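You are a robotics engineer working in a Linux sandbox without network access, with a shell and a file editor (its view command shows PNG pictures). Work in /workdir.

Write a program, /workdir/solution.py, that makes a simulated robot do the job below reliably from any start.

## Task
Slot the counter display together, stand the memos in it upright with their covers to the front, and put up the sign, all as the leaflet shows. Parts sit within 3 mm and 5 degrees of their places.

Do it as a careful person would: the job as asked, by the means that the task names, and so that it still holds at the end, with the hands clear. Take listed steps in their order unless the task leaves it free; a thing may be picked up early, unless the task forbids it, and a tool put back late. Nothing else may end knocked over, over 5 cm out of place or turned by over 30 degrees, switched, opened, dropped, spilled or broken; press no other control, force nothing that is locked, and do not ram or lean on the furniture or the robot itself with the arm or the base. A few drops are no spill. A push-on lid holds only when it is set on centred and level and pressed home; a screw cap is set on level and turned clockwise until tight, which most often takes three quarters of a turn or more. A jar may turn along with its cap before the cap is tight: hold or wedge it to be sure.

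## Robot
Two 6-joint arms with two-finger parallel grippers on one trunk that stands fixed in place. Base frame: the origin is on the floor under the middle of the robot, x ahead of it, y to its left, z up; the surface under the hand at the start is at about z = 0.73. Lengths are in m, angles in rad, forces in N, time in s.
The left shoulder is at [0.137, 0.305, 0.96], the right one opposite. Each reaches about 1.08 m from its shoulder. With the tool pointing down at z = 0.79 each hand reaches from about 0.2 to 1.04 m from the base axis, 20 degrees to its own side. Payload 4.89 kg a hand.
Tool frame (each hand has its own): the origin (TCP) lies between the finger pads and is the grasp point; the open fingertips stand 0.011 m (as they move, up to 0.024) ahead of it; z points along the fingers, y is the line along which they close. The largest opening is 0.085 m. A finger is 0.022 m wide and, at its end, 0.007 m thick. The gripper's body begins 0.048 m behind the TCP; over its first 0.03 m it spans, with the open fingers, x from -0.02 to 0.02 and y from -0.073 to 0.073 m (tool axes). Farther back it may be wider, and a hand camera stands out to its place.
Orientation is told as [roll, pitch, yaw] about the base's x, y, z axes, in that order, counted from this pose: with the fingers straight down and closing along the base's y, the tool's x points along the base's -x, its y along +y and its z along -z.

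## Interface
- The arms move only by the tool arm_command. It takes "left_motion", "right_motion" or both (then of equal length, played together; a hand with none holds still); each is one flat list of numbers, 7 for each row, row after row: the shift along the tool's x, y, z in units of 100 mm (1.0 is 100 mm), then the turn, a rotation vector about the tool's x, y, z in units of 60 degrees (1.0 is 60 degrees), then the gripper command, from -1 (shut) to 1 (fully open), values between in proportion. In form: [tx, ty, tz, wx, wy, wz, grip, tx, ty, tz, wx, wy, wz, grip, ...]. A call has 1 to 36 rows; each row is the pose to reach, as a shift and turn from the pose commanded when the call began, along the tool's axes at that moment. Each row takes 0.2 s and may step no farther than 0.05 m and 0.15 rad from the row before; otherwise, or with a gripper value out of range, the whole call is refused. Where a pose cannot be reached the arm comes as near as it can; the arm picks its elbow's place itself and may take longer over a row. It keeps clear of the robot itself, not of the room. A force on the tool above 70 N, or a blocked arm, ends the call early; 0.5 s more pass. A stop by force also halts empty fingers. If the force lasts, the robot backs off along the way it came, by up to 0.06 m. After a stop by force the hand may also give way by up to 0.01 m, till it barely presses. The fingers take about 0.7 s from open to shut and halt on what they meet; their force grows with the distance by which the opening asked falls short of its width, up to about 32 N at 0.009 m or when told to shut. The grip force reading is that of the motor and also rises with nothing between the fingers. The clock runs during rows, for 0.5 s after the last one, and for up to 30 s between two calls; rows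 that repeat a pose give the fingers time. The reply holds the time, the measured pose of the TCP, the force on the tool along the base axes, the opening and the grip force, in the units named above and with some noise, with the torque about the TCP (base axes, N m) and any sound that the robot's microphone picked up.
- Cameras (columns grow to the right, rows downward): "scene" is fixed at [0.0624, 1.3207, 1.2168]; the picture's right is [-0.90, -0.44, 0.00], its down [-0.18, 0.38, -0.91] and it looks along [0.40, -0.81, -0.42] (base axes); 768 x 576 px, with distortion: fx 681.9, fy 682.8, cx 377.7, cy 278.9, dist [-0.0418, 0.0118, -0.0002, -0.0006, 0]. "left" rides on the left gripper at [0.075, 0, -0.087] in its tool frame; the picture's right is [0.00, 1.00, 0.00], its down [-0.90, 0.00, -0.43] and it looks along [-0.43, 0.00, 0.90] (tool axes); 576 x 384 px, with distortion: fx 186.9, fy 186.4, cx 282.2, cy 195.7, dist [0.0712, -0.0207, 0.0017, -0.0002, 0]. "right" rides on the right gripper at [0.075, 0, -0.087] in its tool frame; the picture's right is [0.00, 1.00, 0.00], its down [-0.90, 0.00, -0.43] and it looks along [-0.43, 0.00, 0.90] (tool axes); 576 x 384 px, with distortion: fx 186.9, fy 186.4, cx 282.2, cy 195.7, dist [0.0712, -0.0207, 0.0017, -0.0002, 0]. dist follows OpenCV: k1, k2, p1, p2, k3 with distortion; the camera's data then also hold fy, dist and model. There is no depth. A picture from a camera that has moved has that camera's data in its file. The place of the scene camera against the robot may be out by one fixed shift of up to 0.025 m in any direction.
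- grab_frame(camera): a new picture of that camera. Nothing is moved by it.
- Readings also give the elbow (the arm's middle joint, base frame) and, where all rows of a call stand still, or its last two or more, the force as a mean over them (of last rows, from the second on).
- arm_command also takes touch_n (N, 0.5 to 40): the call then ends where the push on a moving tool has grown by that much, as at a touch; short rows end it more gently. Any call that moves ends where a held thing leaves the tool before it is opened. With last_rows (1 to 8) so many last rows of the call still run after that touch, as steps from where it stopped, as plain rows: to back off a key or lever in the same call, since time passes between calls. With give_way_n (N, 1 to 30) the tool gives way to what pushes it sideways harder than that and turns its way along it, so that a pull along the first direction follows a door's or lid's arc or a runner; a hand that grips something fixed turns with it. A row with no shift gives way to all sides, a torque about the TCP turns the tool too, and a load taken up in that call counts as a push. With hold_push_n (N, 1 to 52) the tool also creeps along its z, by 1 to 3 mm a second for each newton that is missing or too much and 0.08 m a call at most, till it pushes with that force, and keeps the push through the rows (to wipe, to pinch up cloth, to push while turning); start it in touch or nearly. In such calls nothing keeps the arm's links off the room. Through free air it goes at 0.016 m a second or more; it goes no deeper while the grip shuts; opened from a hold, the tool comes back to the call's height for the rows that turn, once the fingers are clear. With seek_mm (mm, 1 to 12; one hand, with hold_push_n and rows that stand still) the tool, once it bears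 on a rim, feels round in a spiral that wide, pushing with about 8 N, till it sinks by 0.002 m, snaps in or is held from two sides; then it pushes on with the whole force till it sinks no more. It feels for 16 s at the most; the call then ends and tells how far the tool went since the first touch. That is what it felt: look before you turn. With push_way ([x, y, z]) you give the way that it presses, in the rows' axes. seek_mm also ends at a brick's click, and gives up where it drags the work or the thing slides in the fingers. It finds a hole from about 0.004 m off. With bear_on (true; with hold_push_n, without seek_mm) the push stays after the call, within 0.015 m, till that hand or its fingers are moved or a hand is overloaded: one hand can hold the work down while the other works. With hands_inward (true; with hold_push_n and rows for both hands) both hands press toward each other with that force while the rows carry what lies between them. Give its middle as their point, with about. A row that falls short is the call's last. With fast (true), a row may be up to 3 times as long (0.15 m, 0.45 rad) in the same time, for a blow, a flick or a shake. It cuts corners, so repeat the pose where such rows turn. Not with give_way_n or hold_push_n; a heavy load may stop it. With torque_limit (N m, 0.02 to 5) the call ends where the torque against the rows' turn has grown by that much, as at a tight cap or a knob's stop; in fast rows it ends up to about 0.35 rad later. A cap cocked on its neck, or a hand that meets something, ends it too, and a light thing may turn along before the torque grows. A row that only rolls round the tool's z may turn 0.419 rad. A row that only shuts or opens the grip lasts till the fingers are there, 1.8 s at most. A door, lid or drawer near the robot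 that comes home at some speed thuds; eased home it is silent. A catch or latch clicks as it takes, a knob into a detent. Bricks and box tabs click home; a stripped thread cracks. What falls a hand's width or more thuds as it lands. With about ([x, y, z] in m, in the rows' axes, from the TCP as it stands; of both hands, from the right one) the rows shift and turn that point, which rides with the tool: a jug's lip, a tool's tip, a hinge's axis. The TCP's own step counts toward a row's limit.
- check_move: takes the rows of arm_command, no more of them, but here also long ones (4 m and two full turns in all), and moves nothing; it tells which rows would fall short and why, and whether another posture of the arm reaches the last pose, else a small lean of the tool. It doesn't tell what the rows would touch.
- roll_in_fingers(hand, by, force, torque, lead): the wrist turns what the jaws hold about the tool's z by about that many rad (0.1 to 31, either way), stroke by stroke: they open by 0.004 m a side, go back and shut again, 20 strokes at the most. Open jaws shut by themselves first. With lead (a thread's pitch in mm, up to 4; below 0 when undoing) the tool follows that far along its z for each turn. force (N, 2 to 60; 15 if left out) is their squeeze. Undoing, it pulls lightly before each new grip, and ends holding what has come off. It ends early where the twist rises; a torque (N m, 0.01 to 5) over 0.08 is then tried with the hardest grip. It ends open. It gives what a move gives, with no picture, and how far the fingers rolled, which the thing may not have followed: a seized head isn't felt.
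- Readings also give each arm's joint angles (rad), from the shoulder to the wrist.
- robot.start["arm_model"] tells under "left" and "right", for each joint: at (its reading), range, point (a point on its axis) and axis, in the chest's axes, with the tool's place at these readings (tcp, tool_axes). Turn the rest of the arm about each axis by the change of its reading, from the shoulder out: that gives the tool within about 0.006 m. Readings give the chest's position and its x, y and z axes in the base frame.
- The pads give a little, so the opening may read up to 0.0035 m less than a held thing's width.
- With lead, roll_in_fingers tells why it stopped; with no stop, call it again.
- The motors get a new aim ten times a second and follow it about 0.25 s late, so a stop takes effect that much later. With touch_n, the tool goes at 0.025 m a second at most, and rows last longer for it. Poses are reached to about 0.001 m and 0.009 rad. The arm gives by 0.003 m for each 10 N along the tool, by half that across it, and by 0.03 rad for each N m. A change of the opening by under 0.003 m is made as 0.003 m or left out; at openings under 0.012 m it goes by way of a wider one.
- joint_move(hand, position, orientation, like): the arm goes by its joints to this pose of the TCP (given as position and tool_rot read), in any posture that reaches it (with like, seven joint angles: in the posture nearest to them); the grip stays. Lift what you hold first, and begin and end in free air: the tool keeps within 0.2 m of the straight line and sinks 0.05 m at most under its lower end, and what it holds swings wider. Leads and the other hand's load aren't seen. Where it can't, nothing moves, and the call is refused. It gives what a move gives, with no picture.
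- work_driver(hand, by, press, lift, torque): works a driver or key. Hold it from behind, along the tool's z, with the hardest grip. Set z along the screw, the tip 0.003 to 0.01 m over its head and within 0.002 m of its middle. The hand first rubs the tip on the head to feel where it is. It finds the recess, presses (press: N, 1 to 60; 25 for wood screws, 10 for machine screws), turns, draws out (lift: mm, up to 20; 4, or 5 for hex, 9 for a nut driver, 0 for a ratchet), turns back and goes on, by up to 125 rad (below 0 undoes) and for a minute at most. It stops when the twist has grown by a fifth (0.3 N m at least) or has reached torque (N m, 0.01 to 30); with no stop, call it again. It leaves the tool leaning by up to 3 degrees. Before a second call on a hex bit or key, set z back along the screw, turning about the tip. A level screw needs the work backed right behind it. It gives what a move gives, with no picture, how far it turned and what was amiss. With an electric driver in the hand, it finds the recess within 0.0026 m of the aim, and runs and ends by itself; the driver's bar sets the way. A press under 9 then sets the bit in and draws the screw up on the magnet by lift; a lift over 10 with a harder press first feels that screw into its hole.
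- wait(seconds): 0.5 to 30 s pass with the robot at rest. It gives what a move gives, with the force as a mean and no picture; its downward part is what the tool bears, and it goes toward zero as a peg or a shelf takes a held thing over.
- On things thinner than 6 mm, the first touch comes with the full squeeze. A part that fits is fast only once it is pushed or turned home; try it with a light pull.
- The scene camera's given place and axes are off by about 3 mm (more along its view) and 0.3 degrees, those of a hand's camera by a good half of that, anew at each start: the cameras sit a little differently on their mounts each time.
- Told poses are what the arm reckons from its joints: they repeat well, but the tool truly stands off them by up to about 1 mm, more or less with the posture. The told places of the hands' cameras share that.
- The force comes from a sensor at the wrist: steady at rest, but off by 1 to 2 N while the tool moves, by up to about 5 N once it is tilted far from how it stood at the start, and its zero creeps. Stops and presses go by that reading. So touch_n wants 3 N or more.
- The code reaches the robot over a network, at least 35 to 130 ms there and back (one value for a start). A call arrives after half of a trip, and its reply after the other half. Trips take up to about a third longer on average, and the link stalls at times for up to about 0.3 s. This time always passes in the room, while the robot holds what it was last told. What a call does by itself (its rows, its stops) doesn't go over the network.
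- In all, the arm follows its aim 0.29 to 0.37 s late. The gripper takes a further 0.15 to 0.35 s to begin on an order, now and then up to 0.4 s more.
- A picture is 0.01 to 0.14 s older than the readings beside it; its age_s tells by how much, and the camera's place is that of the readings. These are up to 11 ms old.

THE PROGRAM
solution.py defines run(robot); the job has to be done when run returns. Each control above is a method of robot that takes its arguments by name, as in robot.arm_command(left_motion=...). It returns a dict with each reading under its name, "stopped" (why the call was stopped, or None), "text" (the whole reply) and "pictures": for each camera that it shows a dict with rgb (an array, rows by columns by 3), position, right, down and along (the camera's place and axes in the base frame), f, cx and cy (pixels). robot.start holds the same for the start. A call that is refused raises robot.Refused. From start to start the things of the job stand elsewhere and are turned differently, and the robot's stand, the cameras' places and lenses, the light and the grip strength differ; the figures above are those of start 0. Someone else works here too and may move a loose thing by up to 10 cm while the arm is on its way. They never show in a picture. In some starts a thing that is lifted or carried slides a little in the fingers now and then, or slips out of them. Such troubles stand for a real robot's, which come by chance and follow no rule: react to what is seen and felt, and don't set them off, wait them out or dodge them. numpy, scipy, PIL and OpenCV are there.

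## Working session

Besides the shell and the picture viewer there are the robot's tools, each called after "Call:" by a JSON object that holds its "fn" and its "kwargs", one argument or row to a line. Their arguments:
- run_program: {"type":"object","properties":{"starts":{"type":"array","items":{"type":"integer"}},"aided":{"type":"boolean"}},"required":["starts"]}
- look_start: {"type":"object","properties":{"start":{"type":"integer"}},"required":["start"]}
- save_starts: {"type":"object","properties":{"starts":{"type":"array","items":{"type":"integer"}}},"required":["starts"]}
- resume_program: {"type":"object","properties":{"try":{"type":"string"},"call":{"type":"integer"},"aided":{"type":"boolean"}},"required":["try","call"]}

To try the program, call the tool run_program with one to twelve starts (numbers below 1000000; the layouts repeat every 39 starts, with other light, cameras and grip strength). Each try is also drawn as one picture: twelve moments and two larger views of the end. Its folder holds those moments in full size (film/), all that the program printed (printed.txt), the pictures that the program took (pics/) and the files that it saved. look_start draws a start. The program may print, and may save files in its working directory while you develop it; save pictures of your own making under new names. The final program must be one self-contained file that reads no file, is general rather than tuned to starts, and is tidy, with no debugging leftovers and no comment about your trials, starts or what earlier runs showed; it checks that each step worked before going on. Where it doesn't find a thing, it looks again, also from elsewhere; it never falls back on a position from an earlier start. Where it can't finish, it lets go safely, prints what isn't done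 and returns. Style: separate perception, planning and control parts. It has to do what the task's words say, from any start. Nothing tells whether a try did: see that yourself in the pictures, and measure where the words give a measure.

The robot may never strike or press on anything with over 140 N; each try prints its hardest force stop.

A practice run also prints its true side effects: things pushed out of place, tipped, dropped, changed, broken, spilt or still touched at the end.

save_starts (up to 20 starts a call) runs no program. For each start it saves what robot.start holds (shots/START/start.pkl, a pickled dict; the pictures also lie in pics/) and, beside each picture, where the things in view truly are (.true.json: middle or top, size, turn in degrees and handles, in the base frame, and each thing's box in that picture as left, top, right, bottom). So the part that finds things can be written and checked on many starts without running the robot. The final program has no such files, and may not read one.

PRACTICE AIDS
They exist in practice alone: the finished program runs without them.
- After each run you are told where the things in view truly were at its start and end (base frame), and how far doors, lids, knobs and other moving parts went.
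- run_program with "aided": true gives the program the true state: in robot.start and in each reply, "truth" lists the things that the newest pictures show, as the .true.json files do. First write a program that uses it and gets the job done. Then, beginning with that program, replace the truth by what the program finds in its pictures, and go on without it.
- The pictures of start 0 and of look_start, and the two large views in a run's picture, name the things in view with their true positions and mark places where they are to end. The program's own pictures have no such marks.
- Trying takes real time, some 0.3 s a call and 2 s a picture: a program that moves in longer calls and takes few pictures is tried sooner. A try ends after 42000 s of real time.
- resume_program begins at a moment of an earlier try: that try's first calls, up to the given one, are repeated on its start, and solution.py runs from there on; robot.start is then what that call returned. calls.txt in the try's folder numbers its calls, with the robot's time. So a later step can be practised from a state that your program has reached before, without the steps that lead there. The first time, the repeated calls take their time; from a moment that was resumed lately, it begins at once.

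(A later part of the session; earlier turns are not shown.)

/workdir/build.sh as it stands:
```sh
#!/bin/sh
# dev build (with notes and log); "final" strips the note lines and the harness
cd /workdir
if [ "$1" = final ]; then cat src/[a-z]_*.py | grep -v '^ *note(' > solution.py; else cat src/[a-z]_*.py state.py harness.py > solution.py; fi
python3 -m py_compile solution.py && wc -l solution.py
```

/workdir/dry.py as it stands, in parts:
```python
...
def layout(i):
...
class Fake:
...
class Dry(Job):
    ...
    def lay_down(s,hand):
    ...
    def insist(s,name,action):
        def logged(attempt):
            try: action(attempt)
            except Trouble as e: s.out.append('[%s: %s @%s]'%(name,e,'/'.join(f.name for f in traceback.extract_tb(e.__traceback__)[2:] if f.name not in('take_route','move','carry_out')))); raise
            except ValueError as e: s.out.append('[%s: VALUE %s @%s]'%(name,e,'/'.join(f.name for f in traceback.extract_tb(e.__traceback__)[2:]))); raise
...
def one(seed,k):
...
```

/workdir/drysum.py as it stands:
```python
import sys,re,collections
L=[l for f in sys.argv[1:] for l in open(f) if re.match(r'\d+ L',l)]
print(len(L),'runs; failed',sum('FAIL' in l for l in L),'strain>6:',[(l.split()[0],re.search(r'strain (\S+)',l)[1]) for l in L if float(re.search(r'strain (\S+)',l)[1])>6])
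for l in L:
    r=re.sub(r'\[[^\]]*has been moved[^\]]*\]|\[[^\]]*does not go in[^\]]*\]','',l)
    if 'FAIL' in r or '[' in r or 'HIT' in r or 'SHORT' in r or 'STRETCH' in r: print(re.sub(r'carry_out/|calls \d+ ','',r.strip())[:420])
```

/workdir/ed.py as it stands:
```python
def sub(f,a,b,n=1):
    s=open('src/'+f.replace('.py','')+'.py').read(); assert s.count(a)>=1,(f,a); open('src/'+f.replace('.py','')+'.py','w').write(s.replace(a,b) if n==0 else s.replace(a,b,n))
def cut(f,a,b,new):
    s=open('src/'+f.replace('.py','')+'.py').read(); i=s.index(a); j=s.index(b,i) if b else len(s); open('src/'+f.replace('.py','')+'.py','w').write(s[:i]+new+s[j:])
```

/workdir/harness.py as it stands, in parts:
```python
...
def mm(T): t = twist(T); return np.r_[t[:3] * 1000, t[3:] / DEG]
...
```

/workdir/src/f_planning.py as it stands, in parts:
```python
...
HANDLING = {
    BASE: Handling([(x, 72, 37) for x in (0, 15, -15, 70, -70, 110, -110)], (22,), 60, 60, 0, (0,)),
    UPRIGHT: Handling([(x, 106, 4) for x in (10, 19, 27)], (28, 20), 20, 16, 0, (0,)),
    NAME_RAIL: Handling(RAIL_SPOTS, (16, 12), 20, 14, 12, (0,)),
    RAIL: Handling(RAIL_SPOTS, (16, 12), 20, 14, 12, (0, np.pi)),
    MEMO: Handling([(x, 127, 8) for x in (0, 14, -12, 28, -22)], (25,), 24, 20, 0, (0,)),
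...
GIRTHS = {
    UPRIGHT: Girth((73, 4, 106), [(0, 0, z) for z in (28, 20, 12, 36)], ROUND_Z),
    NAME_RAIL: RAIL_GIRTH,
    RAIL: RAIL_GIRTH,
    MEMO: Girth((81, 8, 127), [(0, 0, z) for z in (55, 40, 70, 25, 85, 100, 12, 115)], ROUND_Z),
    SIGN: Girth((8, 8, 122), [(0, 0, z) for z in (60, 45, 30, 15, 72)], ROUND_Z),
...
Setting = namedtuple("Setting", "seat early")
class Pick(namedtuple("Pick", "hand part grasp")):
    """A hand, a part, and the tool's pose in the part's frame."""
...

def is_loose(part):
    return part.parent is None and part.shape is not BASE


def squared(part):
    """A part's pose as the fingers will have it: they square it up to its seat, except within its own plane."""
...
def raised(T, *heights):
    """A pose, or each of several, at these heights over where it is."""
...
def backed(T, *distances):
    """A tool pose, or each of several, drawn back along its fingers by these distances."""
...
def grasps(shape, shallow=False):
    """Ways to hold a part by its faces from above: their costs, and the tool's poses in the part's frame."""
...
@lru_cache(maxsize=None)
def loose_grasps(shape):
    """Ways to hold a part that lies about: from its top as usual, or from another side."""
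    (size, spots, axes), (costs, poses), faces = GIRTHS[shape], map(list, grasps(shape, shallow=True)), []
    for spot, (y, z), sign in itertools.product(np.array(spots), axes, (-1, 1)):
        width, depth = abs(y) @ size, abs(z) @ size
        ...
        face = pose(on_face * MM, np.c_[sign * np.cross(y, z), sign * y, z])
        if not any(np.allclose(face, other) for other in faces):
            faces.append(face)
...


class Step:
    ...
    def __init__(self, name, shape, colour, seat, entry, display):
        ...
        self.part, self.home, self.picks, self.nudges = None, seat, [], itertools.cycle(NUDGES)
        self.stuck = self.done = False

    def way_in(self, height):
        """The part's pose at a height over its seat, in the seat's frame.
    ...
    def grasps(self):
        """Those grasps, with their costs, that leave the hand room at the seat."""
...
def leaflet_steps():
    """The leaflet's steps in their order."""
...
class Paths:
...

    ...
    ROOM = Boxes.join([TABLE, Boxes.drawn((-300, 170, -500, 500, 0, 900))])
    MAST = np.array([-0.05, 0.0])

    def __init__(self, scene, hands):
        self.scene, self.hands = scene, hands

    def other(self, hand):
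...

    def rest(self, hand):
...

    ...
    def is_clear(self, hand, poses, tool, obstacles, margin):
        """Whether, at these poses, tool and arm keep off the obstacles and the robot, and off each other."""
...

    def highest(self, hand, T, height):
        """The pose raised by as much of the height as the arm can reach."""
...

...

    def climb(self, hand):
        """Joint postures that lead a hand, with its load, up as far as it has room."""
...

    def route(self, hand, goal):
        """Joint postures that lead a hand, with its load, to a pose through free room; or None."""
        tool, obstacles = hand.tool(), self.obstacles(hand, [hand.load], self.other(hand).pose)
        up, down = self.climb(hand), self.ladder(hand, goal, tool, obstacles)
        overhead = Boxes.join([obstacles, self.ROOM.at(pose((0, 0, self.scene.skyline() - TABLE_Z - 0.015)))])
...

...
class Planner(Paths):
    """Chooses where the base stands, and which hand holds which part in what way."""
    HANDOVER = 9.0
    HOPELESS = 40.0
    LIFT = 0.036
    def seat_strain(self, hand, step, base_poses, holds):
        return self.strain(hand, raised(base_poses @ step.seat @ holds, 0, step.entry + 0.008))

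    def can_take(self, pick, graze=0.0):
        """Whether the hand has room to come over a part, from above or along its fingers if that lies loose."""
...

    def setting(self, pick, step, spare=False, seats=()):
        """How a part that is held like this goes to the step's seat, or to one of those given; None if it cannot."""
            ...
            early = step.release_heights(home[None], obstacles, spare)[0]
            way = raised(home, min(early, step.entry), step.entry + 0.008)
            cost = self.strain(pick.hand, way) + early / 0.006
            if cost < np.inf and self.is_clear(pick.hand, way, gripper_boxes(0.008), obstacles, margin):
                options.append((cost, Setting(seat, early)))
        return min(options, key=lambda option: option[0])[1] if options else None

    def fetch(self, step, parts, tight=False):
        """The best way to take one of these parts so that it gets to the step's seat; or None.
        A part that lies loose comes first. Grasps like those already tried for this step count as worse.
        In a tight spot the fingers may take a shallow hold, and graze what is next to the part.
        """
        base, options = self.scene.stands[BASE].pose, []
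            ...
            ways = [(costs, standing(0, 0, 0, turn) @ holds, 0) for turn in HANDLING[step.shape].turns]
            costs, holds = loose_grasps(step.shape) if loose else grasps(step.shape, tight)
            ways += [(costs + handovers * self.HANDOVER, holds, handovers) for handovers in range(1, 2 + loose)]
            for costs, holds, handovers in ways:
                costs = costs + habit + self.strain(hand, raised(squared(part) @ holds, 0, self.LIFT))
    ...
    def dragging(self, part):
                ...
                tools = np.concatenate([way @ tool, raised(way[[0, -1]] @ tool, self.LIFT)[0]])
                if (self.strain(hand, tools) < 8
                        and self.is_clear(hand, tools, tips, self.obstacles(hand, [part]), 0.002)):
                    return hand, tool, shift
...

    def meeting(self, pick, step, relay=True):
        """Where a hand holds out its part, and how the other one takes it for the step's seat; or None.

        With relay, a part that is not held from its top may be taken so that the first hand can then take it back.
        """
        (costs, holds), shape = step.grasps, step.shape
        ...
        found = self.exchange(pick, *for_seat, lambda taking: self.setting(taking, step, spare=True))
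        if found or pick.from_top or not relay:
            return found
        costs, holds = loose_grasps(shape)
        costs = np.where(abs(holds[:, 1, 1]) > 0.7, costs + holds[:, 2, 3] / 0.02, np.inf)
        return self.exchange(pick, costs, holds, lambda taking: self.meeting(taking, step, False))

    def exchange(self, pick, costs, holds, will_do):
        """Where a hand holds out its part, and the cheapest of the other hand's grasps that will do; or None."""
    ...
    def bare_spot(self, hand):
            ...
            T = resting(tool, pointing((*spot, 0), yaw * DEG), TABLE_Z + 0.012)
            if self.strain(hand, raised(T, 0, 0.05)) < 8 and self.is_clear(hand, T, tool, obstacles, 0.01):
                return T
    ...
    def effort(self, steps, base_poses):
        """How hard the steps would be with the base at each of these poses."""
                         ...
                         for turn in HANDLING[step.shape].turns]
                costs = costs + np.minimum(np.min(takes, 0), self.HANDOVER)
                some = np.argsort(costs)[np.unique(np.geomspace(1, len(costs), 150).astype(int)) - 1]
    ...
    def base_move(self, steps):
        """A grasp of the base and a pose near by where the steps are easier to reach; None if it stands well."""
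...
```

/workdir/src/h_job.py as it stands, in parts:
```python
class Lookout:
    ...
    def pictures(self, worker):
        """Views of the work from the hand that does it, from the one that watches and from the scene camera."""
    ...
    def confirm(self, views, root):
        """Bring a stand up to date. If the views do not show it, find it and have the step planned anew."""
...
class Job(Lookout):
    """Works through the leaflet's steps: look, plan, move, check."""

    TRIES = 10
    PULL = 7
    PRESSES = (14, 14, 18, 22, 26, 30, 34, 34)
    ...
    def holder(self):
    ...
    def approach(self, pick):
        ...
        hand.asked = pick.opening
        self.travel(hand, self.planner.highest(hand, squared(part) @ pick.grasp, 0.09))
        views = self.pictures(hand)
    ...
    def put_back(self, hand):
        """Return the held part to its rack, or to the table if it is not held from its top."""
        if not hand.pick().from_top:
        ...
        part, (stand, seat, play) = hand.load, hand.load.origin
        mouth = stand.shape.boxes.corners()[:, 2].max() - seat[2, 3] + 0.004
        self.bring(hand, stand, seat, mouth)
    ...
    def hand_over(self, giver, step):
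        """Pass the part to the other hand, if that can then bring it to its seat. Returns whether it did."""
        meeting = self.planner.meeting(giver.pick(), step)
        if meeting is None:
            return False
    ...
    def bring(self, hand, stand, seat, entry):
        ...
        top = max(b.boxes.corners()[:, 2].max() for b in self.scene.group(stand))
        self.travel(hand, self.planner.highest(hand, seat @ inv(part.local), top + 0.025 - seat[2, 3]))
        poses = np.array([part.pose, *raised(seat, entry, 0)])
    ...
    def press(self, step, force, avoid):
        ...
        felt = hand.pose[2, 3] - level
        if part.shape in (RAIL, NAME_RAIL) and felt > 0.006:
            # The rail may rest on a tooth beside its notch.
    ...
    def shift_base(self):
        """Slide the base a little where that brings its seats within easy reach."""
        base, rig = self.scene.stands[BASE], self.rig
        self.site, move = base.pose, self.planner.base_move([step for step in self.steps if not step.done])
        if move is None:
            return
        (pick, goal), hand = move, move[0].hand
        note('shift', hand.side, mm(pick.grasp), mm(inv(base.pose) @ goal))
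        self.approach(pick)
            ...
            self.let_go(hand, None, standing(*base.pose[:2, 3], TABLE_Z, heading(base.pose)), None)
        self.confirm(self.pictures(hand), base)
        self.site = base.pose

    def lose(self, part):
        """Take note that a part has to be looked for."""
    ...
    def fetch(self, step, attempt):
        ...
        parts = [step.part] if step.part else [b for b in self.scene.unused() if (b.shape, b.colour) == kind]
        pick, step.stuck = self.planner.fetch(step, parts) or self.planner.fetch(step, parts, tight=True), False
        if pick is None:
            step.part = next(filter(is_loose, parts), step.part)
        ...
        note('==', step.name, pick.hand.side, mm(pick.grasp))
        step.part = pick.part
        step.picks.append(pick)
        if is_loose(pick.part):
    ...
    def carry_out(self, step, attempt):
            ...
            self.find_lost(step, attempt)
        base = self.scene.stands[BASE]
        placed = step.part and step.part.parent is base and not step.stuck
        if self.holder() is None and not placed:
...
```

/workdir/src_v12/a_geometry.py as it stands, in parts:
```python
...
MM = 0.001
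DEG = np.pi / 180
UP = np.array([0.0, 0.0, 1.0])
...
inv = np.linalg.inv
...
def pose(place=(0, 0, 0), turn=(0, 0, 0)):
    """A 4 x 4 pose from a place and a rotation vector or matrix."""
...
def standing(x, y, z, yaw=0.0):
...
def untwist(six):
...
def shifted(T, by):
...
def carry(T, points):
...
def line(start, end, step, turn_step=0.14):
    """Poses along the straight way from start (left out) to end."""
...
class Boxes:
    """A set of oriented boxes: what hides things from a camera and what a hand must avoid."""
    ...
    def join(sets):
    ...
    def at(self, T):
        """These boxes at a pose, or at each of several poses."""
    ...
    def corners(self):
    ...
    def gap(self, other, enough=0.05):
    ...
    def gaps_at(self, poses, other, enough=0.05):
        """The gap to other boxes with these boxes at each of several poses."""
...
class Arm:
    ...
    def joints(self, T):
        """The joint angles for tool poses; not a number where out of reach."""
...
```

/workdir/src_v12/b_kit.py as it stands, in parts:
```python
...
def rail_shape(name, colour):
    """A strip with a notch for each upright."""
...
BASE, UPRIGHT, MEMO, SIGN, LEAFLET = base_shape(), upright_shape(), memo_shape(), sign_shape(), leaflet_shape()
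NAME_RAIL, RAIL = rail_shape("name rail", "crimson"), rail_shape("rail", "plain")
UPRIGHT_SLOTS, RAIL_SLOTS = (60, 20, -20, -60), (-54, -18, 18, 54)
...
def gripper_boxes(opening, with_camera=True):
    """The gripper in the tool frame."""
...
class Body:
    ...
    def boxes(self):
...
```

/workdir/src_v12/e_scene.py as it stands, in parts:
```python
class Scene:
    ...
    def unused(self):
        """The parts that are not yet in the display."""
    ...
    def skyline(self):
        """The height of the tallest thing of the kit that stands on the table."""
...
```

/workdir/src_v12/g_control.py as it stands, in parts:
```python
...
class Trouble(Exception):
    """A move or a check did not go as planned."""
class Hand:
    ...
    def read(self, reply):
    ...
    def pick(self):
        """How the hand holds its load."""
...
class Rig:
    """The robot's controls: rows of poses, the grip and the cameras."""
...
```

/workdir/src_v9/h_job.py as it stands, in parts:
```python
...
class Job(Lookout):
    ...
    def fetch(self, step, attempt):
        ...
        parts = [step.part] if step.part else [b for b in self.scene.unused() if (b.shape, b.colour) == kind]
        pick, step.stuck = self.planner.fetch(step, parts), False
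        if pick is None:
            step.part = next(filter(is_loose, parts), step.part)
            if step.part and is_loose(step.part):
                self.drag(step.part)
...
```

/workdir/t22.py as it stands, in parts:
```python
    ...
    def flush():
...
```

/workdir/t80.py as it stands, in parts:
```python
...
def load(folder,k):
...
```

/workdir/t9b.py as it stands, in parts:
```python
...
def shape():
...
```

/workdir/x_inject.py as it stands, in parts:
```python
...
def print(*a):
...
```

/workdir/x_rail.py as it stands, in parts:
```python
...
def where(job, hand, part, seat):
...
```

```bash
cd /workdir && cat > e_tmp.py <<'E'
from ed import *
# consistent reach limits
cut('f_planning','    def highest(self','    def climb(self','''    def highest(self, hand, T, height, least=0.0):
        """The pose raised by as much of the height as the arm can reach with ease, but by least in any case."""
        while height > least and self.strain(hand, raised(T, height)) > self.EASY:
            height -= 0.004
        return shifted(T, max(height, least) * UP)

    def ladder(self, hand, T, tool, obstacles):
        """Postures that rise from a pose through free room, drawing in where the arm is too short or roofed over."""
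        rungs = [T]
        while rungs[-1] is not None and rungs[-1][2, 3] < 1.25 and len(rungs) < 60:
            rungs.append(self.next_rung(hand, rungs[-1], tool, obstacles))
        return list(hand.arm.joints(np.array([rung for rung in rungs if rung is not None])))

    def next_rung(self, hand, T, tool, obstacles):
        """A pose a step higher, or else nearer to the shoulder, that is hardly any closer to a thing; or None."""
        above = shifted(T, 0.012 * UP)
        if self.strain(hand, above[None]) < self.HARD and self.is_clear(hand, above, tool, obstacles, 0.0003):
            return above
        inward = standing(0, 0, 0, np.arctan2(*(hand.arm.foot - T[:3, 3])[1::-1]))
        steps = np.array([shifted(T, shift) for shift in carry(inward, RUNG_SHIFTS)])
        margin = np.clip(tool.at(T).gap(obstacles) - 0.0005, 0.0003, 0.008)
        usable = (self.strain(hand, steps[None]) < self.HARD) & (tool.gaps_at(steps, obstacles, 0.02) > margin)
        return next((rung for rung in steps[usable] if self.is_clear(hand, rung, tool, obstacles, margin)), None)

''')
sub('f_planning','''    MAST = np.array([-0.05, 0.0])
''','''    MAST = np.array([-0.05, 0.0])
    EASY, HARD = 8, 11  # degrees of strain
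''')
sub('f_planning','''

def is_loose(part):''','''# The steps of a hand that cannot rise straight, the best first: toward its shoulder, aside and up.
RUNG_SHIFTS = MM * np.array([(pull * np.cos(aside), pull * np.sin(aside), rise)
                             for rise, pulls in ((12, (3, -3, 6, -6, 9, 12, -12, 16, 20, 26, 32, 39)), (0, (12,)))
                             for pull in pulls for aside in np.array((0, 35, -35, 70, -70)) * DEG])


def is_loose(part):''')
sub('f_planning','''        tool, obstacles = hand.tool(), self.obstacles(hand, [hand.load], self.other(hand).pose)
        up, down''','''        if np.isnan(hand.arm.joints(goal)).any():
            return None
        tool, obstacles = hand.tool(), self.obstacles(hand, [hand.load], self.other(hand).pose)
        up, down''')
sub('f_planning','''        return self.strain(hand, raised(base_poses @ step.seat @ holds, 0, step.entry + 0.008))''',
'''        return self.strain(hand, np.array([base_poses @ step.seat @ step.way_in(height) @ holds
                                           for height in (0, step.entry + 0.008)]))''')
sub('f_planning','''            way = raised(home, min(early, step.entry), step.entry + 0.008)
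            cost = self.strain(pick.hand, way) + early / 0.006
            if cost < np.inf and self.is_clear(pick.hand, way, gripper_boxes(0.008), obstacles, margin):
                options.append((cost, Setting(seat, early)))''','''            way = raised(home, min(early, step.entry), step.entry + 0.008)
            strain = self.strain(pick.hand, np.array([*way, base @ seat @ step.way_in(step.entry + 0.008) @ pick.grasp]))
            if (strain < (self.EASY if spare else self.HARD - 1) and early < np.inf
                    and self.is_clear(pick.hand, way, gripper_boxes(0.008), obstacles, margin)):
                options.append((strain + early / 0.006, Setting(seat, early)))''')
sub('f_planning','''if (self.strain(hand, tools) < 8
''','''if (self.strain(hand, tools) < self.EASY
''')
sub('f_planning','''            if self.strain(hand, raised(T, 0, 0.05)) < 8 and self.is_clear(hand, T, tool, obstacles, 0.01):''',
'''            if self.strain(hand, raised(T, 0, 0.05)) < self.EASY and self.is_clear(hand, T, tool, obstacles, 0.01):''')
sub('h_job','''squared(part) @ pick.grasp, 0.09))''','''squared(part) @ pick.grasp, 0.09, Planner.LIFT))''')
sub('h_job','''seat @ inv(part.local), top + 0.025 - seat[2, 3]))''','''seat @ inv(part.local), top + 0.025 - seat[2, 3], entry + 0.008))''')
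cut('h_job','        """Return the held part to its rack','        mouth = stand','''        """Return the held part to its rack, or to the table if it cannot go there as it is held."""
        pick, part, (stand, seat, play) = hand.pick(), hand.load, hand.load.origin
        way = raised(stand.pose @ seat @ pick.grasp, 0, Planner.LIFT / 2)
        if not pick.from_top or self.planner.strain(hand, way) == np.inf:
            return self.lay_down(hand)
''')
sub('h_job','''        base = self.scene.stands[BASE]
        placed =''','''        if self.holder() and attempt >= step.taken + self.TRIES_PER_HOLD:
            step.taken = attempt
            self.put_back(self.holder())
        base = self.scene.stands[BASE]
        placed =''')
sub('h_job','''        step.part = pick.part
''','''        step.part, step.taken = pick.part, attempt
''')
sub('h_job','    TRIES = 10\n','    TRIES, TRIES_PER_HOLD = 12, 3\n')
sub('f_planning','''        self.stuck = self.done = False
''','''        self.taken = 0  # the attempt at which the part was last taken
        self.stuck = self.done = False
''')
E
python3 e_tmp.py && ./build.sh final && python3 lint.py; ./build.sh; export OMP_NUM_THREADS=1; ulimit -v 1400000; python3 dry.py 93 94 1 | cut -c1-500 & python3 dry.py 134 135 1 | cut -c1-500; wait; python3 t80.py | tail -4
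```

```text
2546 solution.py
long 1518 121 strain = self.strain(pick.hand, np.array([*way, base @ seat @ step.way
unused global run
attrs only stored set()
no doc __init__ 14
no doc __init__ 12
no doc __init__ 10
undefined set()
2643 solution.py
93 L15 ok 41s calls 364 strain 2.8 sign
Still running in the background as job /tmp/bash_jobs.1000/805a18fa9fdd (pid 9634).
```

```bash
sleep 120; cat /tmp/bash_jobs.1000/805a18fa9fdd/stdout | tail -7; ps aux | grep dry.py | head -3
```

```text
2643 solution.py
93 L15 ok 41s calls 364 strain 2.8 sign
134 L17 FAIL upright 3 732s calls 100 strain 0.0 upright 2 (rail rack moved 18,-36 at upright 2) [upright 2: the rail rack has been moved @fetch/take/approach/watch] [upright 3: no hand can bring the part to its seat @fetch]*12
climb 37 [ 916.47  320.97 1250.44  119.2   -80.96   52.9 ]
down 20 [ 692.06   -1.01 1254.44  126.46  -73.01   56.14]
[-0.26  0.9   0.21  1.24  0.74  1.75] [0.23 0.44 1.71 2.8  1.   2.52]
route 10 0.13452792167663574
agent     9784  0.0  0.0   4320  2664 ?        S    03:08   0:00 grep dry.py
```

```bash
cd /workdir && cat > t82.py <<'E'
from dry import *
Job.TRIES=1; Job.clear_away=lambda s,a: None
f0=Planner.fetch
Planner.fetch=lambda s,step,parts,tight=False: None if step.name=='upright 3' else f0(s,step,parts,tight)
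dv.note=lambda *a: print(*a) if a[0] in('base move','shift','==') else None
job=one(134,1); P=job.planner; S=job.scene; step=job.step; base=S.stands[BASE].pose
print({k.name:mm(b.pose)[[0,1,5]].round() for k,b in S.stands.items()})
W=layout(17)[0]; print({k.name:mm(b.pose)[[0,1,5]].round() for k,b in W.stands.items()})
for part in [b for b in S.unused() if b.shape is UPRIGHT]:
    c,H=step.grasps
    for h in job.rig.hands:
        e=P.strain(h,raised(squared(part)@H,0,P.LIFT)); s=P.seat_strain(h,step,base,H); ks=np.nonzero(e+s<np.inf)[0]; ks=ks[np.argsort((c+e+s)[ks])]
        print(mm(part.pose)[:2],h.side,'take',(e<np.inf).sum(),e.min(),'seat',(s<np.inf).sum(),s.min(),'both',len(ks),[(round(c[k],1),round(e[k],1),round(s[k],1),P.can_take(Pick(h,part,H[k]))) for k in ks[:4]])
E
export OMP_NUM_THREADS=1; ulimit -v 1400000; python3 t82.py | sed 's/np.float64//g; s/np.True_/T/g' | cut -c1-400
```

```text
134 L17 FAIL upright 2 9s calls 68 strain 0.0 upright 1 (rail rack moved 18,-36 at upright 2) [upright 2: the rail rack has been moved @fetch/take/approach/watch]
{'base': array([ 849., -147.,   73.]), 'upright rack': array([826.,  75., -34.]), 'rail rack': array([1047.,  145.,  -34.]), 'short memo rack': array([ 500., -307., -126.]), 'long memo rack': array([ 629., -221., -142.]), 'leaflet': array([ 979., -185., -130.])}
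{'base': array([ 851., -114.,   48.]), 'upright rack': array([804.,  74., -28.]), 'rail rack': array([1018.,  176.,  -27.]), 'short memo rack': array([ 481., -320., -131.]), 'long memo rack': array([ 608., -234., -141.]), 'leaflet': array([ 953., -192., -130.])}
[859.76 124.77] left take 188 0.0 seat 104 0.0 both 0 []
[859.76 124.77] right take 2 11.27163045648233 seat 234 0.0 both 0 []
[837.52  91.53] left take 194 0.0 seat 104 0.0 both 0 []
[837.52  91.53] right take 112 0.39901296562433686 seat 234 0.0 both 22 [((2.0), (2.5), (1.9), T), ((2.0), (2.5), (2.3), T), ((3.0), (2.4), (2.0), T), ((2.3), (3.9), (1.4), T)]
[815.28  58.28] left take 196 0.0 seat 104 0.0 both 0 []
[815.28  58.28] right take 174 0.0 seat 234 0.0 both 84 [((0.8), (1.0), (0.0), T), ((0.8), (1.0), (0.0), T), ((0.4), (1.5), (0.0), T), ((0.4), (1.5), (0.0), T)]
```

```bash
cd /workdir && sed -i 's/Job.TRIES=1;/Job.TRIES=2;/' t82.py; export OMP_NUM_THREADS=1; ulimit -v 1400000; python3 t82.py | sed 's/np.float64//g; s/np.True_/T/g' | cut -c1-400
```

```text
134 L17 FAIL upright 3 11s calls 88 strain 0.0 upright 2 (rail rack moved 18,-36 at upright 2) [upright 2: the rail rack has been moved @fetch/take/approach/watch] [upright 3: no hand can bring the part to its seat @fetch]*2
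{'base': array([ 849., -147.,   73.]), 'upright rack': array([826.,  75., -34.]), 'rail rack': array([1047.,  145.,  -34.]), 'short memo rack': array([ 500., -307., -126.]), 'long memo rack': array([ 629., -221., -142.]), 'leaflet': array([ 979., -185., -130.])}
{'base': array([ 851., -114.,   48.]), 'upright rack': array([804.,  74., -28.]), 'rail rack': array([1018.,  176.,  -27.]), 'short memo rack': array([ 481., -320., -131.]), 'long memo rack': array([ 608., -234., -141.]), 'leaflet': array([ 953., -192., -130.])}
[859.76 124.77] left take 188 0.0 seat 64 0.0 both 0 []
[859.76 124.77] right take 2 11.27163045648233 seat 198 0.0 both 0 []
[837.52  91.53] left take 194 0.0 seat 64 0.0 both 0 []
[837.52  91.53] right take 112 0.39901296562433686 seat 198 0.0 both 0 []
```

```bash
cd /workdir && cat >> t82.py <<'E'
part=[b for b in S.unused() if b.shape is UPRIGHT][0]; c,H=grasps(UPRIGHT)
for h in job.rig.hands: h.aim=h.frame.local=P.rest(h)
L=job.rig.hands[0]; e=P.strain(L,raised(squared(part)@H,0,P.LIFT))
for k in range(len(H)):
    tilt=np.arctan2(H[k][0,2],-H[k][2,2])/DEG
    if e[k]<np.inf and k<54 and round(tilt)%8==4 or (k>=216 and k<270 and round(tilt)%16==4 and e[k]<np.inf):
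        t=time.time(); p=Pick(L,part,H[k]); m=P.meeting(p,step); print(k,round(tilt),H[k][1,1],round(e[k],1),P.can_take(p),m and (round(np.arctan2(m[1].grasp[0,2],-m[1].grasp[2,2])/DEG),m[1].grasp[1,1]),'%.1fs'%(time.time()-t))
E
export OMP_NUM_THREADS=1; ulimit -v 1400000; python3 t82.py | sed 's/np.float64//g; s/np.True_/T/g' | cut -c1-200 | tail -32
```

```text
134 L17 FAIL upright 3 11s calls 88 strain 0.0 upright 2 (rail rack moved 18,-36 at upright 2) [upright 2: the rail rack has been moved @fetch/take/approach/watch] [upright 3: no hand can bring the pa
{'base': array([ 849., -147.,   73.]), 'upright rack': array([826.,  75., -34.]), 'rail rack': array([1047.,  145.,  -34.]), 'short memo rack': array([ 500., -307., -126.]), 'long memo rack': array([ 
{'base': array([ 851., -114.,   48.]), 'upright rack': array([804.,  74., -28.]), 'rail rack': array([1018.,  176.,  -27.]), 'short memo rack': array([ 481., -320., -131.]), 'long memo rack': array([ 
[859.76 124.77] left take 188 0.0 seat 64 0.0 both 0 []
[859.76 124.77] right take 2 11.27163045648233 seat 198 0.0 both 0 []
[837.52  91.53] left take 194 0.0 seat 64 0.0 both 0 []
[837.52  91.53] right take 112 0.39901296562433686 seat 198 0.0 both 0 []
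1 52 -1.0 0.8 True None 1.2s
5 44 -1.0 0.4 True None 1.3s
9 36 -0.9999999999999999 0.0 True None 1.3s
13 28 -1.0 0.0 True None 1.2s
17 20 -0.9999999999999999 0.0 True None 1.2s
21 12 -0.9999999999999999 0.0 True None 1.3s
24 -4 1.0 0.8 True None 1.4s
25 4 -1.0 0.0 True None 1.4s
28 4 1.0 0.0 True None 1.4s
29 -4 -1.0 0.9 True None 1.4s
32 12 0.9999999999999999 0.0 True None 1.4s
36 20 0.9999999999999999 0.0 True None 1.4s
40 28 1.0 0.0 True None 1.4s
44 36 0.9999999999999999 0.0 True None 1.3s
48 44 1.0 0.0 True None 1.2s
52 52 1.0 0.0 True None 1.1s
217 52 -1.0 0.9 False None 1.1s
225 36 -0.9999999999999999 0.2 True None 1.2s
233 20 -0.9999999999999999 0.0 True None 1.2s
241 4 -1.0 0.0 True None 1.2s
244 4 1.0 0.0 True None 1.2s
252 20 0.9999999999999999 0.0 True None 1.3s
260 36 0.9999999999999999 0.0 True None 1.2s
268 52 1.0 0.0 False None 1.1s
```

```bash
cd /workdir && cat > t83.py <<'E'
from dry import *
S,start=layout(7); rig=Rig(type('R',(),{'start':start})); P=Planner(S,rig.hands); steps=leaflet_steps()
for h in rig.hands: h.aim=h.frame.local=P.rest(h)
for n in (2,5,7,8,12,16,17):
    st=steps[n]; shape=st.shape; c,H=st.grasps; G=grasps(shape)[1]; part=[b for b in S.unused() if b.shape is shape][0]
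    fingers=gripper_boxes(HANDLING[shape].approach*MM); ok=0; rng=np.random.default_rng(0); best=[]
    H=np.concatenate([standing(0,0,0,t)@H for t in HANDLING[shape].turns])
    for k in rng.choice(len(G),25,replace=False):
        p=Pick(None,part,G[k]); g=fingers.gaps_at(backed(H,0,.025,.05),p.fingers().at(backed(p.grasp,0,.025,.05))).reshape(3,-1).min(0)
        best.append((round(np.arccos(-G[k][2,2])/DEG),int((g>.024).sum()),round(g.max()*1000)))
    print(st.name,len(H),sorted(best))
E
export OMP_NUM_THREADS=1; ulimit -v 1400000; python3 t83.py
```

```text
upright 3 324 [(0, 0, -28), (0, 0, -19), (4, 0, -21), (4, 0, -13), (8, 0, -22), (16, 0, -16), (16, 0, -13), (16, 0, -7), (16, 0, -7), (20, 0, -13), (20, 0, -13), (24, 0, -13), (24, 0, -13), (24, 0, -7), (28, 0, -13), (28, 0, -13), (28, 0, -13), (32, 0, -13), (36, 0, -8), (40, 0, -13), (44, 0, -13), (44, 0, -10), (52, 0, -13), (52, 0, -13), (52, 0, -11)]
rail 1 2096 [(0, 42, 45), (8, 352, 50), (20, 8, 28), (20, 442, 50), (24, 2, 24), (28, 0, 22), (28, 64, 50), (28, 152, 50), (32, 150, 50), (32, 194, 50), (36, 0, 15), (36, 778, 50), (36, 888, 50), (36, 942, 50), (40, 76, 50), (40, 674, 50), (40, 882, 50), (40, 992, 50), (44, 252, 50), (44, 832, 50), (44, 832, 50), (48, 1194, 50), (52, 0, -1), (52, 548, 50), (52, 994, 50)]
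rail 3 1764 [(0, 100, 50), (8, 340, 50), (20, 78, 50), (20, 422, 50), (24, 32, 50), (28, 30, 50), (28, 100, 50), (28, 164, 50), (32, 162, 50), (32, 190, 50), (36, 0, 21), (36, 644, 50), (36, 712, 50), (36, 746, 50), (40, 112, 50), (40, 574, 50), (40, 710, 50), (40, 784, 50), (44, 228, 50), (44, 672, 50), (44, 672, 50), (48, 946, 50), (52, 0, 15), (52, 420, 50), (52, 782, 50)]
orange memo of row 1 270 [(4, 0, -23), (8, 0, -19), (8, 0, -13), (12, 0, -2), (16, 0, -13), (16, 0, -13), (16, 0, -10), (16, 0, -7), (16, 0, 1), (20, 0, -14), (20, 0, 10), (24, 0, -13), (28, 0, -13), (32, 0, -8), (32, 0, 10), (36, 0, -6), (36, 0, 11), (40, 0, 12), (44, 0, -13), (44, 0, -7), (44, 0, 10), (48, 0, -13), (52, 0, -13), (52, 0, -7), (52, 0, 12)]
teal memo of row 2 255 [(4, 0, -23), (8, 0, -19), (8, 0, -13), (12, 0, -2), (16, 0, -13), (16, 0, -13), (16, 0, -10), (16, 0, -7), (16, 0, 1), (20, 0, -14), (20, 0, 10), (24, 0, -13), (28, 0, -13), (32, 0, -8), (32, 0, 10), (36, 0, -6), (36, 0, 11), (40, 0, 12), (44, 0, -13), (44, 0, -7), (44, 0, 10), (48, 0, -13), (52, 0, -13), (52, 0, -7), (52, 0, 12)]
purple memo of row 3 250 [(4, 0, -25), (8, 0, -30), (8, 0, -25), (12, 0, -2), (16, 0, -27), (16, 0, -19), (16, 0, -13), (16, 0, -10), (16, 0, 1), (20, 0, -14), (20, 0, 10), (24, 0, -13), (28, 0, -13), (32, 0, -8), (32, 0, 10), (36, 0, -6), (36, 0, 11), (40, 0, 12), (44, 0, -13), (44, 0, -7), (44, 0, 10), (48, 0, -13), (52, 0, -13), (52, 0, -7), (52, 0, 12)]
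sign 210 [(0, 0, -25), (0, 0, -17), (4, 0, -32), (4, 0, -16), (8, 0, -4), (16, 0, -31), (16, 0, -13), (16, 0, -6), (16, 0, 10), (20, 0, -32), (20, 0, -31), (24, 0, -39), (24, 0, -30), (24, 0, -28), (28, 0, -33), (28, 0, -13), (28, 0, -13), (32, 0, -32), (36, 0, -8), (40, 0, -6), (44, 0, -13), (44, 0, 5), (52, 0, -23), (52, 0, -15), (52, 0, 0)]
```

```bash
cd /workdir && cat > e_tmp.py <<'E'
from ed import *
sub('f_planning','''            way = raised(home, min(early, step.entry), step.entry + 0.008)
            strain = self.strain(pick.hand, np.array([*way, base @ seat @ step.way_in(step.entry + 0.008) @ pick.grasp]))
''','''            way = raised(home, min(early, step.entry), step.entry + 0.008)
            leaning = base @ seat @ step.way_in(step.entry + 0.008) @ pick.grasp
            strain = self.strain(pick.hand, np.array([*way, leaning]))
''')
sub('f_planning','''        In a tight spot the fingers may take a shallow hold, and graze what is next to the part.
''','''        In a tight spot the fingers may take a shallow hold or one from the side, and graze what is next to the part.
''')
sub('f_planning','''            costs, holds = loose_grasps(step.shape) if loose else grasps(step.shape, tight)
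            ways += [(costs + handovers * self.HANDOVER, holds, handovers) for handovers in range(1, 2 + loose)]
''','''            costs, holds = loose_grasps(step.shape, loose) if loose or tight else grasps(step.shape)
            counts = (1, 2) if loose or tight else (1,) * (step.shape in RAILS)
            ways += [(costs + handovers * self.HANDOVER, holds, handovers) for handovers in counts]
''')
sub('f_planning','''def loose_grasps(shape):
    """Ways to hold a part that lies about: from its top as usual, or from another side."""
    (size, spots, axes), (costs, poses), faces = GIRTHS[shape], map(list, grasps(shape, shallow=True)), []
''','''def loose_grasps(shape, by_edges=True):
    """Ways to hold a part from its top as usual or from another side, by its faces or also by its edges."""
    (size, spots, axes), (costs, poses), faces = GIRTHS[shape], map(list, grasps(shape, shallow=True)), []
''')
sub('f_planning','''        if not any(np.allclose(face, other) for other in faces):''','''        if (by_edges or y is Y) and not any(np.allclose(face, other) for other in faces):''')
sub('f_planning','''        With relay, a part that is not held from its top may be taken so that the first hand can then take it back.
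''','''        With relay, the part may instead be taken so that the first hand can then take it back for the seat.
''')
sub('f_planning','def meeting(self, pick, step, relay=True):','def meeting(self, pick, step, relay):')
sub('f_planning','''        if found or pick.from_top or not relay:
            return found
        costs, holds = loose_grasps(shape)
        costs = np.where(abs(holds[:, 1, 1]) > 0.7, costs + holds[:, 2, 3] / 0.02, np.inf)
        return self.exchange(pick, costs, holds, lambda taking: self.meeting(taking, step, False))''','''        if found or not relay:
            return found
        costs, holds = loose_grasps(shape, False)
        return self.exchange(pick, costs + holds[:, 2, 3] / 0.02, holds, lambda taking: self.meeting(taking, step, False))''')
sub('f_planning','''                costs = costs + np.minimum(np.min(takes, 0), self.HANDOVER)''','''                costs = costs + np.minimum(np.min(takes, 0), self.HANDOVER * (1 if step.shape in RAILS else 2))''')
sub('b_kit','''NAME_RAIL, RAIL = rail_shape("name rail", "crimson"), rail_shape("rail", "plain")''','''NAME_RAIL, RAIL = RAILS = rail_shape("name rail", "crimson"), rail_shape("rail", "plain")''')
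sub('h_job','part.shape in (RAIL, NAME_RAIL)','part.shape in RAILS')
sub('h_job','''        meeting = self.planner.meeting(giver.pick(), step)
''','''        meeting = self.planner.meeting(giver.pick(), step, step.tight or not giver.pick().from_top)
''')
sub('h_job','''        pick, step.stuck = self.planner.fetch(step, parts) or self.planner.fetch(step, parts, tight=True), False
        if pick is None:''','''        pick, step.stuck = self.planner.fetch(step, parts), False
        step.tight = pick is None or is_loose(pick.part)
        pick = pick or self.planner.fetch(step, parts, tight=True)
        if pick is None:''')
sub('f_planning','''        self.stuck = self.done = False
''','''        self.tight = self.stuck = self.done = False
''')
E
python3 e_tmp.py && ./build.sh final && python3 lint.py; ./build.sh; export OMP_NUM_THREADS=1; ulimit -v 1400000; timeout 500 python3 dry.py 134 135 1 | cut -c1-700
```

```text
2549 solution.py
long 1613 122 return self.exchange(pick, costs + holds[:, 2, 3] / 0.02, holds, lambd
unused global run
attrs only stored set()
no doc __init__ 14
no doc __init__ 12
no doc __init__ 10
undefined set()
2646 solution.py
134 L17 ok 75s calls 396 strain 1.9 rail 3 (rail rack moved 18,-36 at upright 2) [upright 2: the rail rack has been moved @fetch/take/approach/watch] >*4
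```

```bash
cd /workdir && cat > e_tmp.py <<'E'
from ed import *
sub('f_planning','(by_edges or y is Y)','(by_edges or y @ Y)')
sub('f_planning','''        return self.exchange(pick, costs + holds[:, 2, 3] / 0.02, holds, lambda taking: self.meeting(taking, step, False))''','''        costs = costs + holds[:, 2, 3] / 0.02
        return self.exchange(pick, costs, holds, lambda taking: self.meeting(taking, step, False))''')
sub('f_planning','''        self.tight = self.stuck = self.done = False
''','''        self.relay = False  # whether the part may be passed to the other hand and back
        self.stuck = self.done = False
''')
sub('h_job','step.tight or','step.relay or')
sub('h_job','step.tight =','step.relay =')
s=open('dry.py').read()
s=s.replace("""        def logged(attempt):
""","""        def logged(attempt):
            if len(s.out)>1 and s.out[-1]==s.out[-2] and 'no hand can' in s.out[-1] and name in s.out[-1]: raise Trouble('')
""")
open('dry.py','w').write(s)
E
python3 e_tmp.py && ./build.sh final && python3 lint.py | head -2; ./build.sh; export OMP_NUM_THREADS=1; ulimit -v 1400000; (nohup python3 dry.py 390 546 0 P_MOVE=1 > dry/b1.txt 2>&1 &); (nohup python3 dry.py 195 351 1 > dry/b2.txt 2>&1 &); sleep 560; python3 drysum.py dry/b1.txt dry/b2.txt
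```

```text
2551 solution.py
unused global run
attrs only stored set()
2648 solution.py
36 runs; failed 0 strain>6: []
403 L13 ok 34s strain 2.0 orange memo of row 3 (long memo rack moved 26,-73 at upright 1)  HIT-load-3:bring/travel/move(orange memo of row 3)
```

```bash
cd /workdir && (while pgrep -f "dry.py" >/dev/null; do sleep 20; done; python3 drysum.py dry/b1.txt; python3 drysum.py dry/b2.txt)
```

```text
Still running in the background as job /tmp/bash_jobs.1000/3e10117ffb48 (pid 9939).
```

```bash
cd /workdir && python3 drysum.py dry/b1.txt; python3 drysum.py dry/b2.txt; cat > t84.py <<'E'
from dry import *
a0=Fake.arm_command
def ac(s,**kw):
    n=len(s.out); T0=dict(s.T); r=a0(s,**kw)
    if any('HIT' in x for x in s.out[n:]):
        side='left' if 'left_motion' in kw else 'right'; job=s.job; h=job.rig.hands[side=='right']
        rows=np.reshape(kw[side+'_motion'],(-1,7)); Ts=np.array([T0[side]@untwist(np.r_[r[:3]*.1,r[3:6]*60*DEG]) for r in rows])
        for k,T in enumerate([T0[side],*Ts]):
            g=[(h.tool().at(T).gap(b.boxes),b.shape.name) for b in job.scene.bodies if b is not h.load]
            if min(g)[0]<.01: print(k,len(Ts),mm(T)[:3],min(g),'elbow %.2f'%h.arm.joints(T)[2])
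        sys.stdout.flush(); OUT.append(1)
    return r
OUT=[]; Fake.arm_command=ac; contextlib.redirect_stdout=lambda x: contextlib.nullcontext()
for name,v in (a.split('=') for a in sys.argv[3:]): setattr(Dry,name,float(v))
one(int(sys.argv[1]),float(sys.argv[2]))
E
export OMP_NUM_THREADS=1; ulimit -v 1000000; python3 t84.py 403 0 P_MOVE=1 | cut -c1-200
```

```text
78 runs; failed 0 strain>6: []
403 L13 ok 34s strain 2.0 orange memo of row 3 (long memo rack moved 26,-73 at upright 1)  HIT-load-3:bring/travel/move(orange memo of row 3)
442 L13 ok 29s strain 2.0 orange memo of row 3 (rail rack moved 35,-45 at upright 2)  HIT-load-3:bring/travel/move(orange memo of row 3)
70 runs; failed 1 strain>6: []
210 L15 FAIL sign 252s strain 3.6 purple memo of row 3 (base moved 77,-61 at upright 3)  [sign: no hand can bring the part to its seat @fetch]*2
212 L17 ok 30s strain 1.4 sign (rail rack moved -38,15 at upright 1)  [sign: the part cannot be brought to its seat as it is held @set_in/setting] x> [sign: the part has to be taken anew @]
upright 1: the long memo rack has been moved
29 31 [ 876.84  124.93 1021.61] (np.float64(-0.003374690212193443), 'memo') elbow 0.41
30 31 [ 891.62  119.14 1013.98] (np.float64(0.00811577220974484), 'memo') elbow 0.21
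The display is complete.
403 L13 ok 49s calls 343 strain 2.0 orange memo of row 3 (long memo rack moved 26,-73 at upright 1) [upright 1: the long memo rack has been moved @fetch/take/approach/watch] HIT-load-3:travel/move/fol
```

```bash
cd /workdir && cat > e_tmp.py <<'E'
from ed import *
sub('f_planning','''        steps = np.array([shifted(T, shift) for shift in carry(inward, RUNG_SHIFTS)])
        margin = np.clip(tool.at(T).gap(obstacles) - 0.0005, 0.0003, 0.008)
        usable = (self.strain(hand, steps[None]) < self.HARD) & (tool.gaps_at(steps, obstacles, 0.02) > margin)
        return next((rung for rung in steps[usable] if self.is_clear(hand, rung, tool, obstacles, margin)), None)
''','''        steps = np.array([shifted(T, shift) for shift in carry(inward, RUNG_SHIFTS)])
        margin = np.clip(tool.at(T).gap(obstacles) - 0.0005, 0.0003, 0.008)
        for rung in steps[self.strain(hand, steps[None]) < self.HARD]:
            if self.is_clear(hand, np.array(line(T, rung, 0.005)), tool, obstacles, margin):
                return rung
        return None
''')
E
python3 e_tmp.py; export OMP_NUM_THREADS=1; ulimit -v 1000000; python3 t84.py 403 0 P_MOVE=1 | cut -c1-200
cat > t82.py <<'E'
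from dry import *
f0=Planner.fetch
Planner.fetch=lambda s,step,parts,tight=False: None if step.name=='sign' else f0(s,step,parts,tight)
contextlib.redirect_stdout=lambda x: contextlib.nullcontext()
dv.note=lambda *a: print(*a) if a[0] in('base move','shift') else None
job=one(210,1); P=job.planner; S=job.scene; step=job.step; base=S.stands[BASE].pose
print({k.name:mm(b.pose)[[0,1,5]].round() for k,b in S.stands.items()})
for part in [b for b in S.unused() if b.shape is step.shape]:
    c,H=step.grasps
    for h in job.rig.hands:
        e=P.strain(h,raised(squared(part)@H,0,P.LIFT)); s=P.seat_strain(h,step,base,H); ks=np.nonzero(e+s<np.inf)[0]; ks=ks[np.argsort((c+e+s)[ks])]
        print(mm(part.pose)[:2],h.side,'take',(e<np.inf).sum(),e.min(),'seat',(s<np.inf).sum(),s.min(),'both',len(ks),[(round(c[k],1),round(e[k],1),round(s[k],1),P.can_take(Pick(h,part,H[k]))) for k in ks[:4]])
E
python3 t82.py | sed 's/np.float64//g; s/np.True_/T/g' | cut -c1-400 | grep -v "^sign:"
```

```text
upright 1: the long memo rack has been moved
The display is complete.
403 L13 ok 50s calls 345 strain 2.0 orange memo of row 3 (long memo rack moved 26,-73 at upright 1) [upright 1: the long memo rack has been moved @fetch/take/approach/watch]
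base move 43.37530194821566 27.71238937443171 [-17.74   3.73   9.44]
shift left [-15.14  25.8   72.64 179.01  -0.    18.82] [-17.74   3.73   0.     0.    -0.     9.44]
upright 3: the base has been moved
base move 54.5314718347377 48.09818554211857 [  2.82  44.91 -15.08]
shift right [ -0.18  25.8   72.63 178.25  -0.    25.05] [  2.82  44.91   0.     0.     0.   -15.08]
purple memo of row 3: there is no free way for the arm
purple memo of row 3: there is no free way for the arm
purple memo of row 3: there is no free way for the arm
purple memo of row 3: there is no free way for the arm
purple memo of row 3: there is no free way for the arm
purple memo of row 3: there is no free way for the arm
purple memo of row 3: there is no free way for the arm
purple memo of row 3: there is no free way for the arm
purple memo of row 3: there is no free way for the arm
purple memo of row 3: there is no free way for the arm
purple memo of row 3: there is no free way for the arm
purple memo of row 3: there is no free way for the arm
Not done: purple memo of row 3, sign
210 L15 FAIL purple memo of row 3 68s calls 417 strain 2.0 purple memo of row 2 (base moved 77,-61 at upright 3) [upright 3: the base has been moved @fetch/take/approach/watch] [purple memo of row 3: there is no free way for the arm @set_in/bring/travel]*12
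{'rail rack': array([1063.,  235.,  -30.]), 'long memo rack': array([ 697., -138.,   49.]), 'short memo rack': array([ 624., -256.,   22.]), 'upright rack': array([783., 126., -65.]), 'base': array([893.,  -7.,  38.]), 'leaflet': array([ 944., -172., -136.])}
[ 696.59 -138.2 ] left take 250 0.0 seat 27 0.8055408655547227 both 27 [((4.4), (0.1), (1.8), np.False_), ((4.4), (0.1), (1.9), np.False_), ((4.0), (0.0), (2.5), np.False_), ((4.8), (0.3), (1.5), np.False_)]
[ 696.59 -138.2 ] right take 247 0.0 seat 38 0.3174931918643731 both 35 [((4.0), (0.0), (0.8), np.False_), ((3.9), (0.0), (1.0), np.False_), ((4.3), (0.3), (0.3), np.False_), ((3.6), (0.0), (1.5), np.False_)]
```

```bash
cd /workdir && cat > e_tmp.py <<'E'
from ed import *
sub('f_planning','- 0.0005, 0.0003, 0.008)','- 0.0005, 0.0003, 0.005)')
sub('f_planning','''(0, (12,)))
                             for pull in pulls for aside in np.array((0, 35, -35, 70, -70)) * DEG])''','''(0, (20,)))
                             for pull in pulls for aside in np.array((0, 30, -30, 60, -60, 82, -82)) * DEG])''')
sub('f_planning','''                    and self.is_clear(pick.hand, way, gripper_boxes(0.008), obstacles, margin)):
''','''                    and self.is_clear(pick.hand, way, gripper_boxes(0.008), obstacles, margin)
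                    and self.leads_out(pick, way[-1], obstacles)):
''')
sub('f_planning','''    def setting(self, pick, step, spare''','''    def leads_out(self, pick, T, obstacles):
        """Whether there is a way between a tool pose and the room over everything, for a hand that holds its part."""
        laden = Boxes.join([gripper_boxes(pick.width), pick.part.shape.boxes.at(inv(pick.grasp))])
        top = pick.hand.arm.tool(self.ladder(pick.hand, T, laden, obstacles)[-1])
        return laden.at(top).corners()[:, 2].min() > self.scene.skyline()

    def setting(self, pick, step, spare''')
E
python3 e_tmp.py; export OMP_NUM_THREADS=1; ulimit -v 1000000; python3 t82.py | sed 's/np.float64//g; s/np.True_/T/g' | cut -c1-400 | grep -v "^sign:";  python3 drysum.py dry/b1.txt; python3 drysum.py dry/b2.txt
```

```text
base move 43.37530194821566 27.71238937443171 [-17.74   3.73   9.44]
shift left [-15.14  25.8   72.64 179.01  -0.    18.82] [-17.74   3.73   0.     0.    -0.     9.44]
upright 3: the base has been moved
base move 54.5314718347377 48.09818554211857 [  2.82  44.91 -15.08]
shift right [ -0.18  25.8   72.63 178.25  -0.    25.05] [  2.82  44.91   0.     0.     0.   -15.08]
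Not done: sign
210 L15 FAIL sign 60s calls 373 strain 3.6 purple memo of row 3 (base moved 77,-61 at upright 3) [upright 3: the base has been moved @fetch/take/approach/watch] [sign: no hand can bring the part to its seat @fetch]*2
{'rail rack': array([1063.,  235.,  -30.]), 'long memo rack': array([ 697., -138.,   49.]), 'short memo rack': array([ 624., -256.,   22.]), 'upright rack': array([783., 126., -65.]), 'base': array([893.,  -7.,  38.]), 'leaflet': array([ 944., -172., -136.])}
[694.94  85.1 ] left take 210 0.0 seat 0 inf both 0 []
[694.94  85.1 ] right take 108 0.0 seat 0 inf both 0 []
86 runs; failed 0 strain>6: []
403 L13 ok 34s strain 2.0 orange memo of row 3 (long memo rack moved 26,-73 at upright 1)  HIT-load-3:bring/travel/move(orange memo of row 3)
442 L13 ok 29s strain 2.0 orange memo of row 3 (rail rack moved 35,-45 at upright 2)  HIT-load-3:bring/travel/move(orange memo of row 3)
77 runs; failed 1 strain>6: []
210 L15 FAIL sign 252s strain 3.6 purple memo of row 3 (base moved 77,-61 at upright 3)  [sign: no hand can bring the part to its seat @fetch]*2
212 L17 ok 30s strain 1.4 sign (rail rack moved -38,15 at upright 1)  [sign: the part cannot be brought to its seat as it is held @set_in/setting] x> [sign: the part has to be taken anew @]
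```

```bash
cd /workdir && cat > e_tmp.py <<'E'
from ed import *
sub('f_planning','HOPELESS = 40.0','HOPELESS = 100.0')
cut('h_job','        """Slide the base a little','        if move is None:','''        """Slide the base a little where that brings its seats within easy reach.

        Its site counts as settled unless the move has left a seat out of reach.
        """
        base, rig, steps = self.scene.stands[BASE], self.rig, [step for step in self.steps if not step.done]
        self.site, move = base.pose, self.planner.base_move(steps)
''')
sub('h_job','''        self.confirm(self.pictures(hand), base)
        self.site = base.pose
''','''        self.confirm(self.pictures(hand), base)
        if self.planner.effort(steps, base.pose[None])[0] < Planner.HOPELESS:
            self.site = base.pose
''')
E
python3 e_tmp.py; export OMP_NUM_THREADS=1; ulimit -v 1000000; python3 t82.py | sed 's/np.float64//g; s/np.True_/T/g' | cut -c1-400 | grep -v "^sign:"
```

```text
base move 101.39732155781473 26.87715213605762 [-19.48  12.52   3.54]
shift left [-70.    25.8   72.66   0.   180.     0.  ] [-19.48  12.52   0.    -0.     0.     3.54]
upright 3: the base has been moved
base move 106.05210296347506 105.16104129858334 [-6.7  42.45 -8.49]
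shift right [ -0.18  25.8   72.63 178.25  -0.    25.05] [-6.7  42.45  0.    0.    0.   -8.49]
base move 101.66228617317078 31.252458013337204 [-13.42  68.88  -8.3 ]
shift right [-70.    25.8   72.66   0.   180.     0.  ] [-13.42  68.88   0.     0.     0.    -8.3 ]
Not done: sign
210 L15 FAIL sign 67s calls 369 strain 0.7 purple memo of row 2 (base moved 77,-61 at upright 3) [upright 3: the base has been moved @fetch/take/approach/watch] [sign: no hand can bring the part to its seat @fetch]*2
{'rail rack': array([1063.,  235.,  -30.]), 'long memo rack': array([ 697., -138.,   49.]), 'short memo rack': array([ 624., -256.,   22.]), 'upright rack': array([783., 126., -65.]), 'base': array([832.,  40.,  30.]), 'leaflet': array([ 944., -172., -136.])}
[694.94  85.1 ] left take 210 0.0 seat 1 4.818559654174672 both 1 [((6.3), (0.0), (4.8), T)]
[694.94  85.1 ] right take 108 0.0 seat 0 inf both 0 []
```

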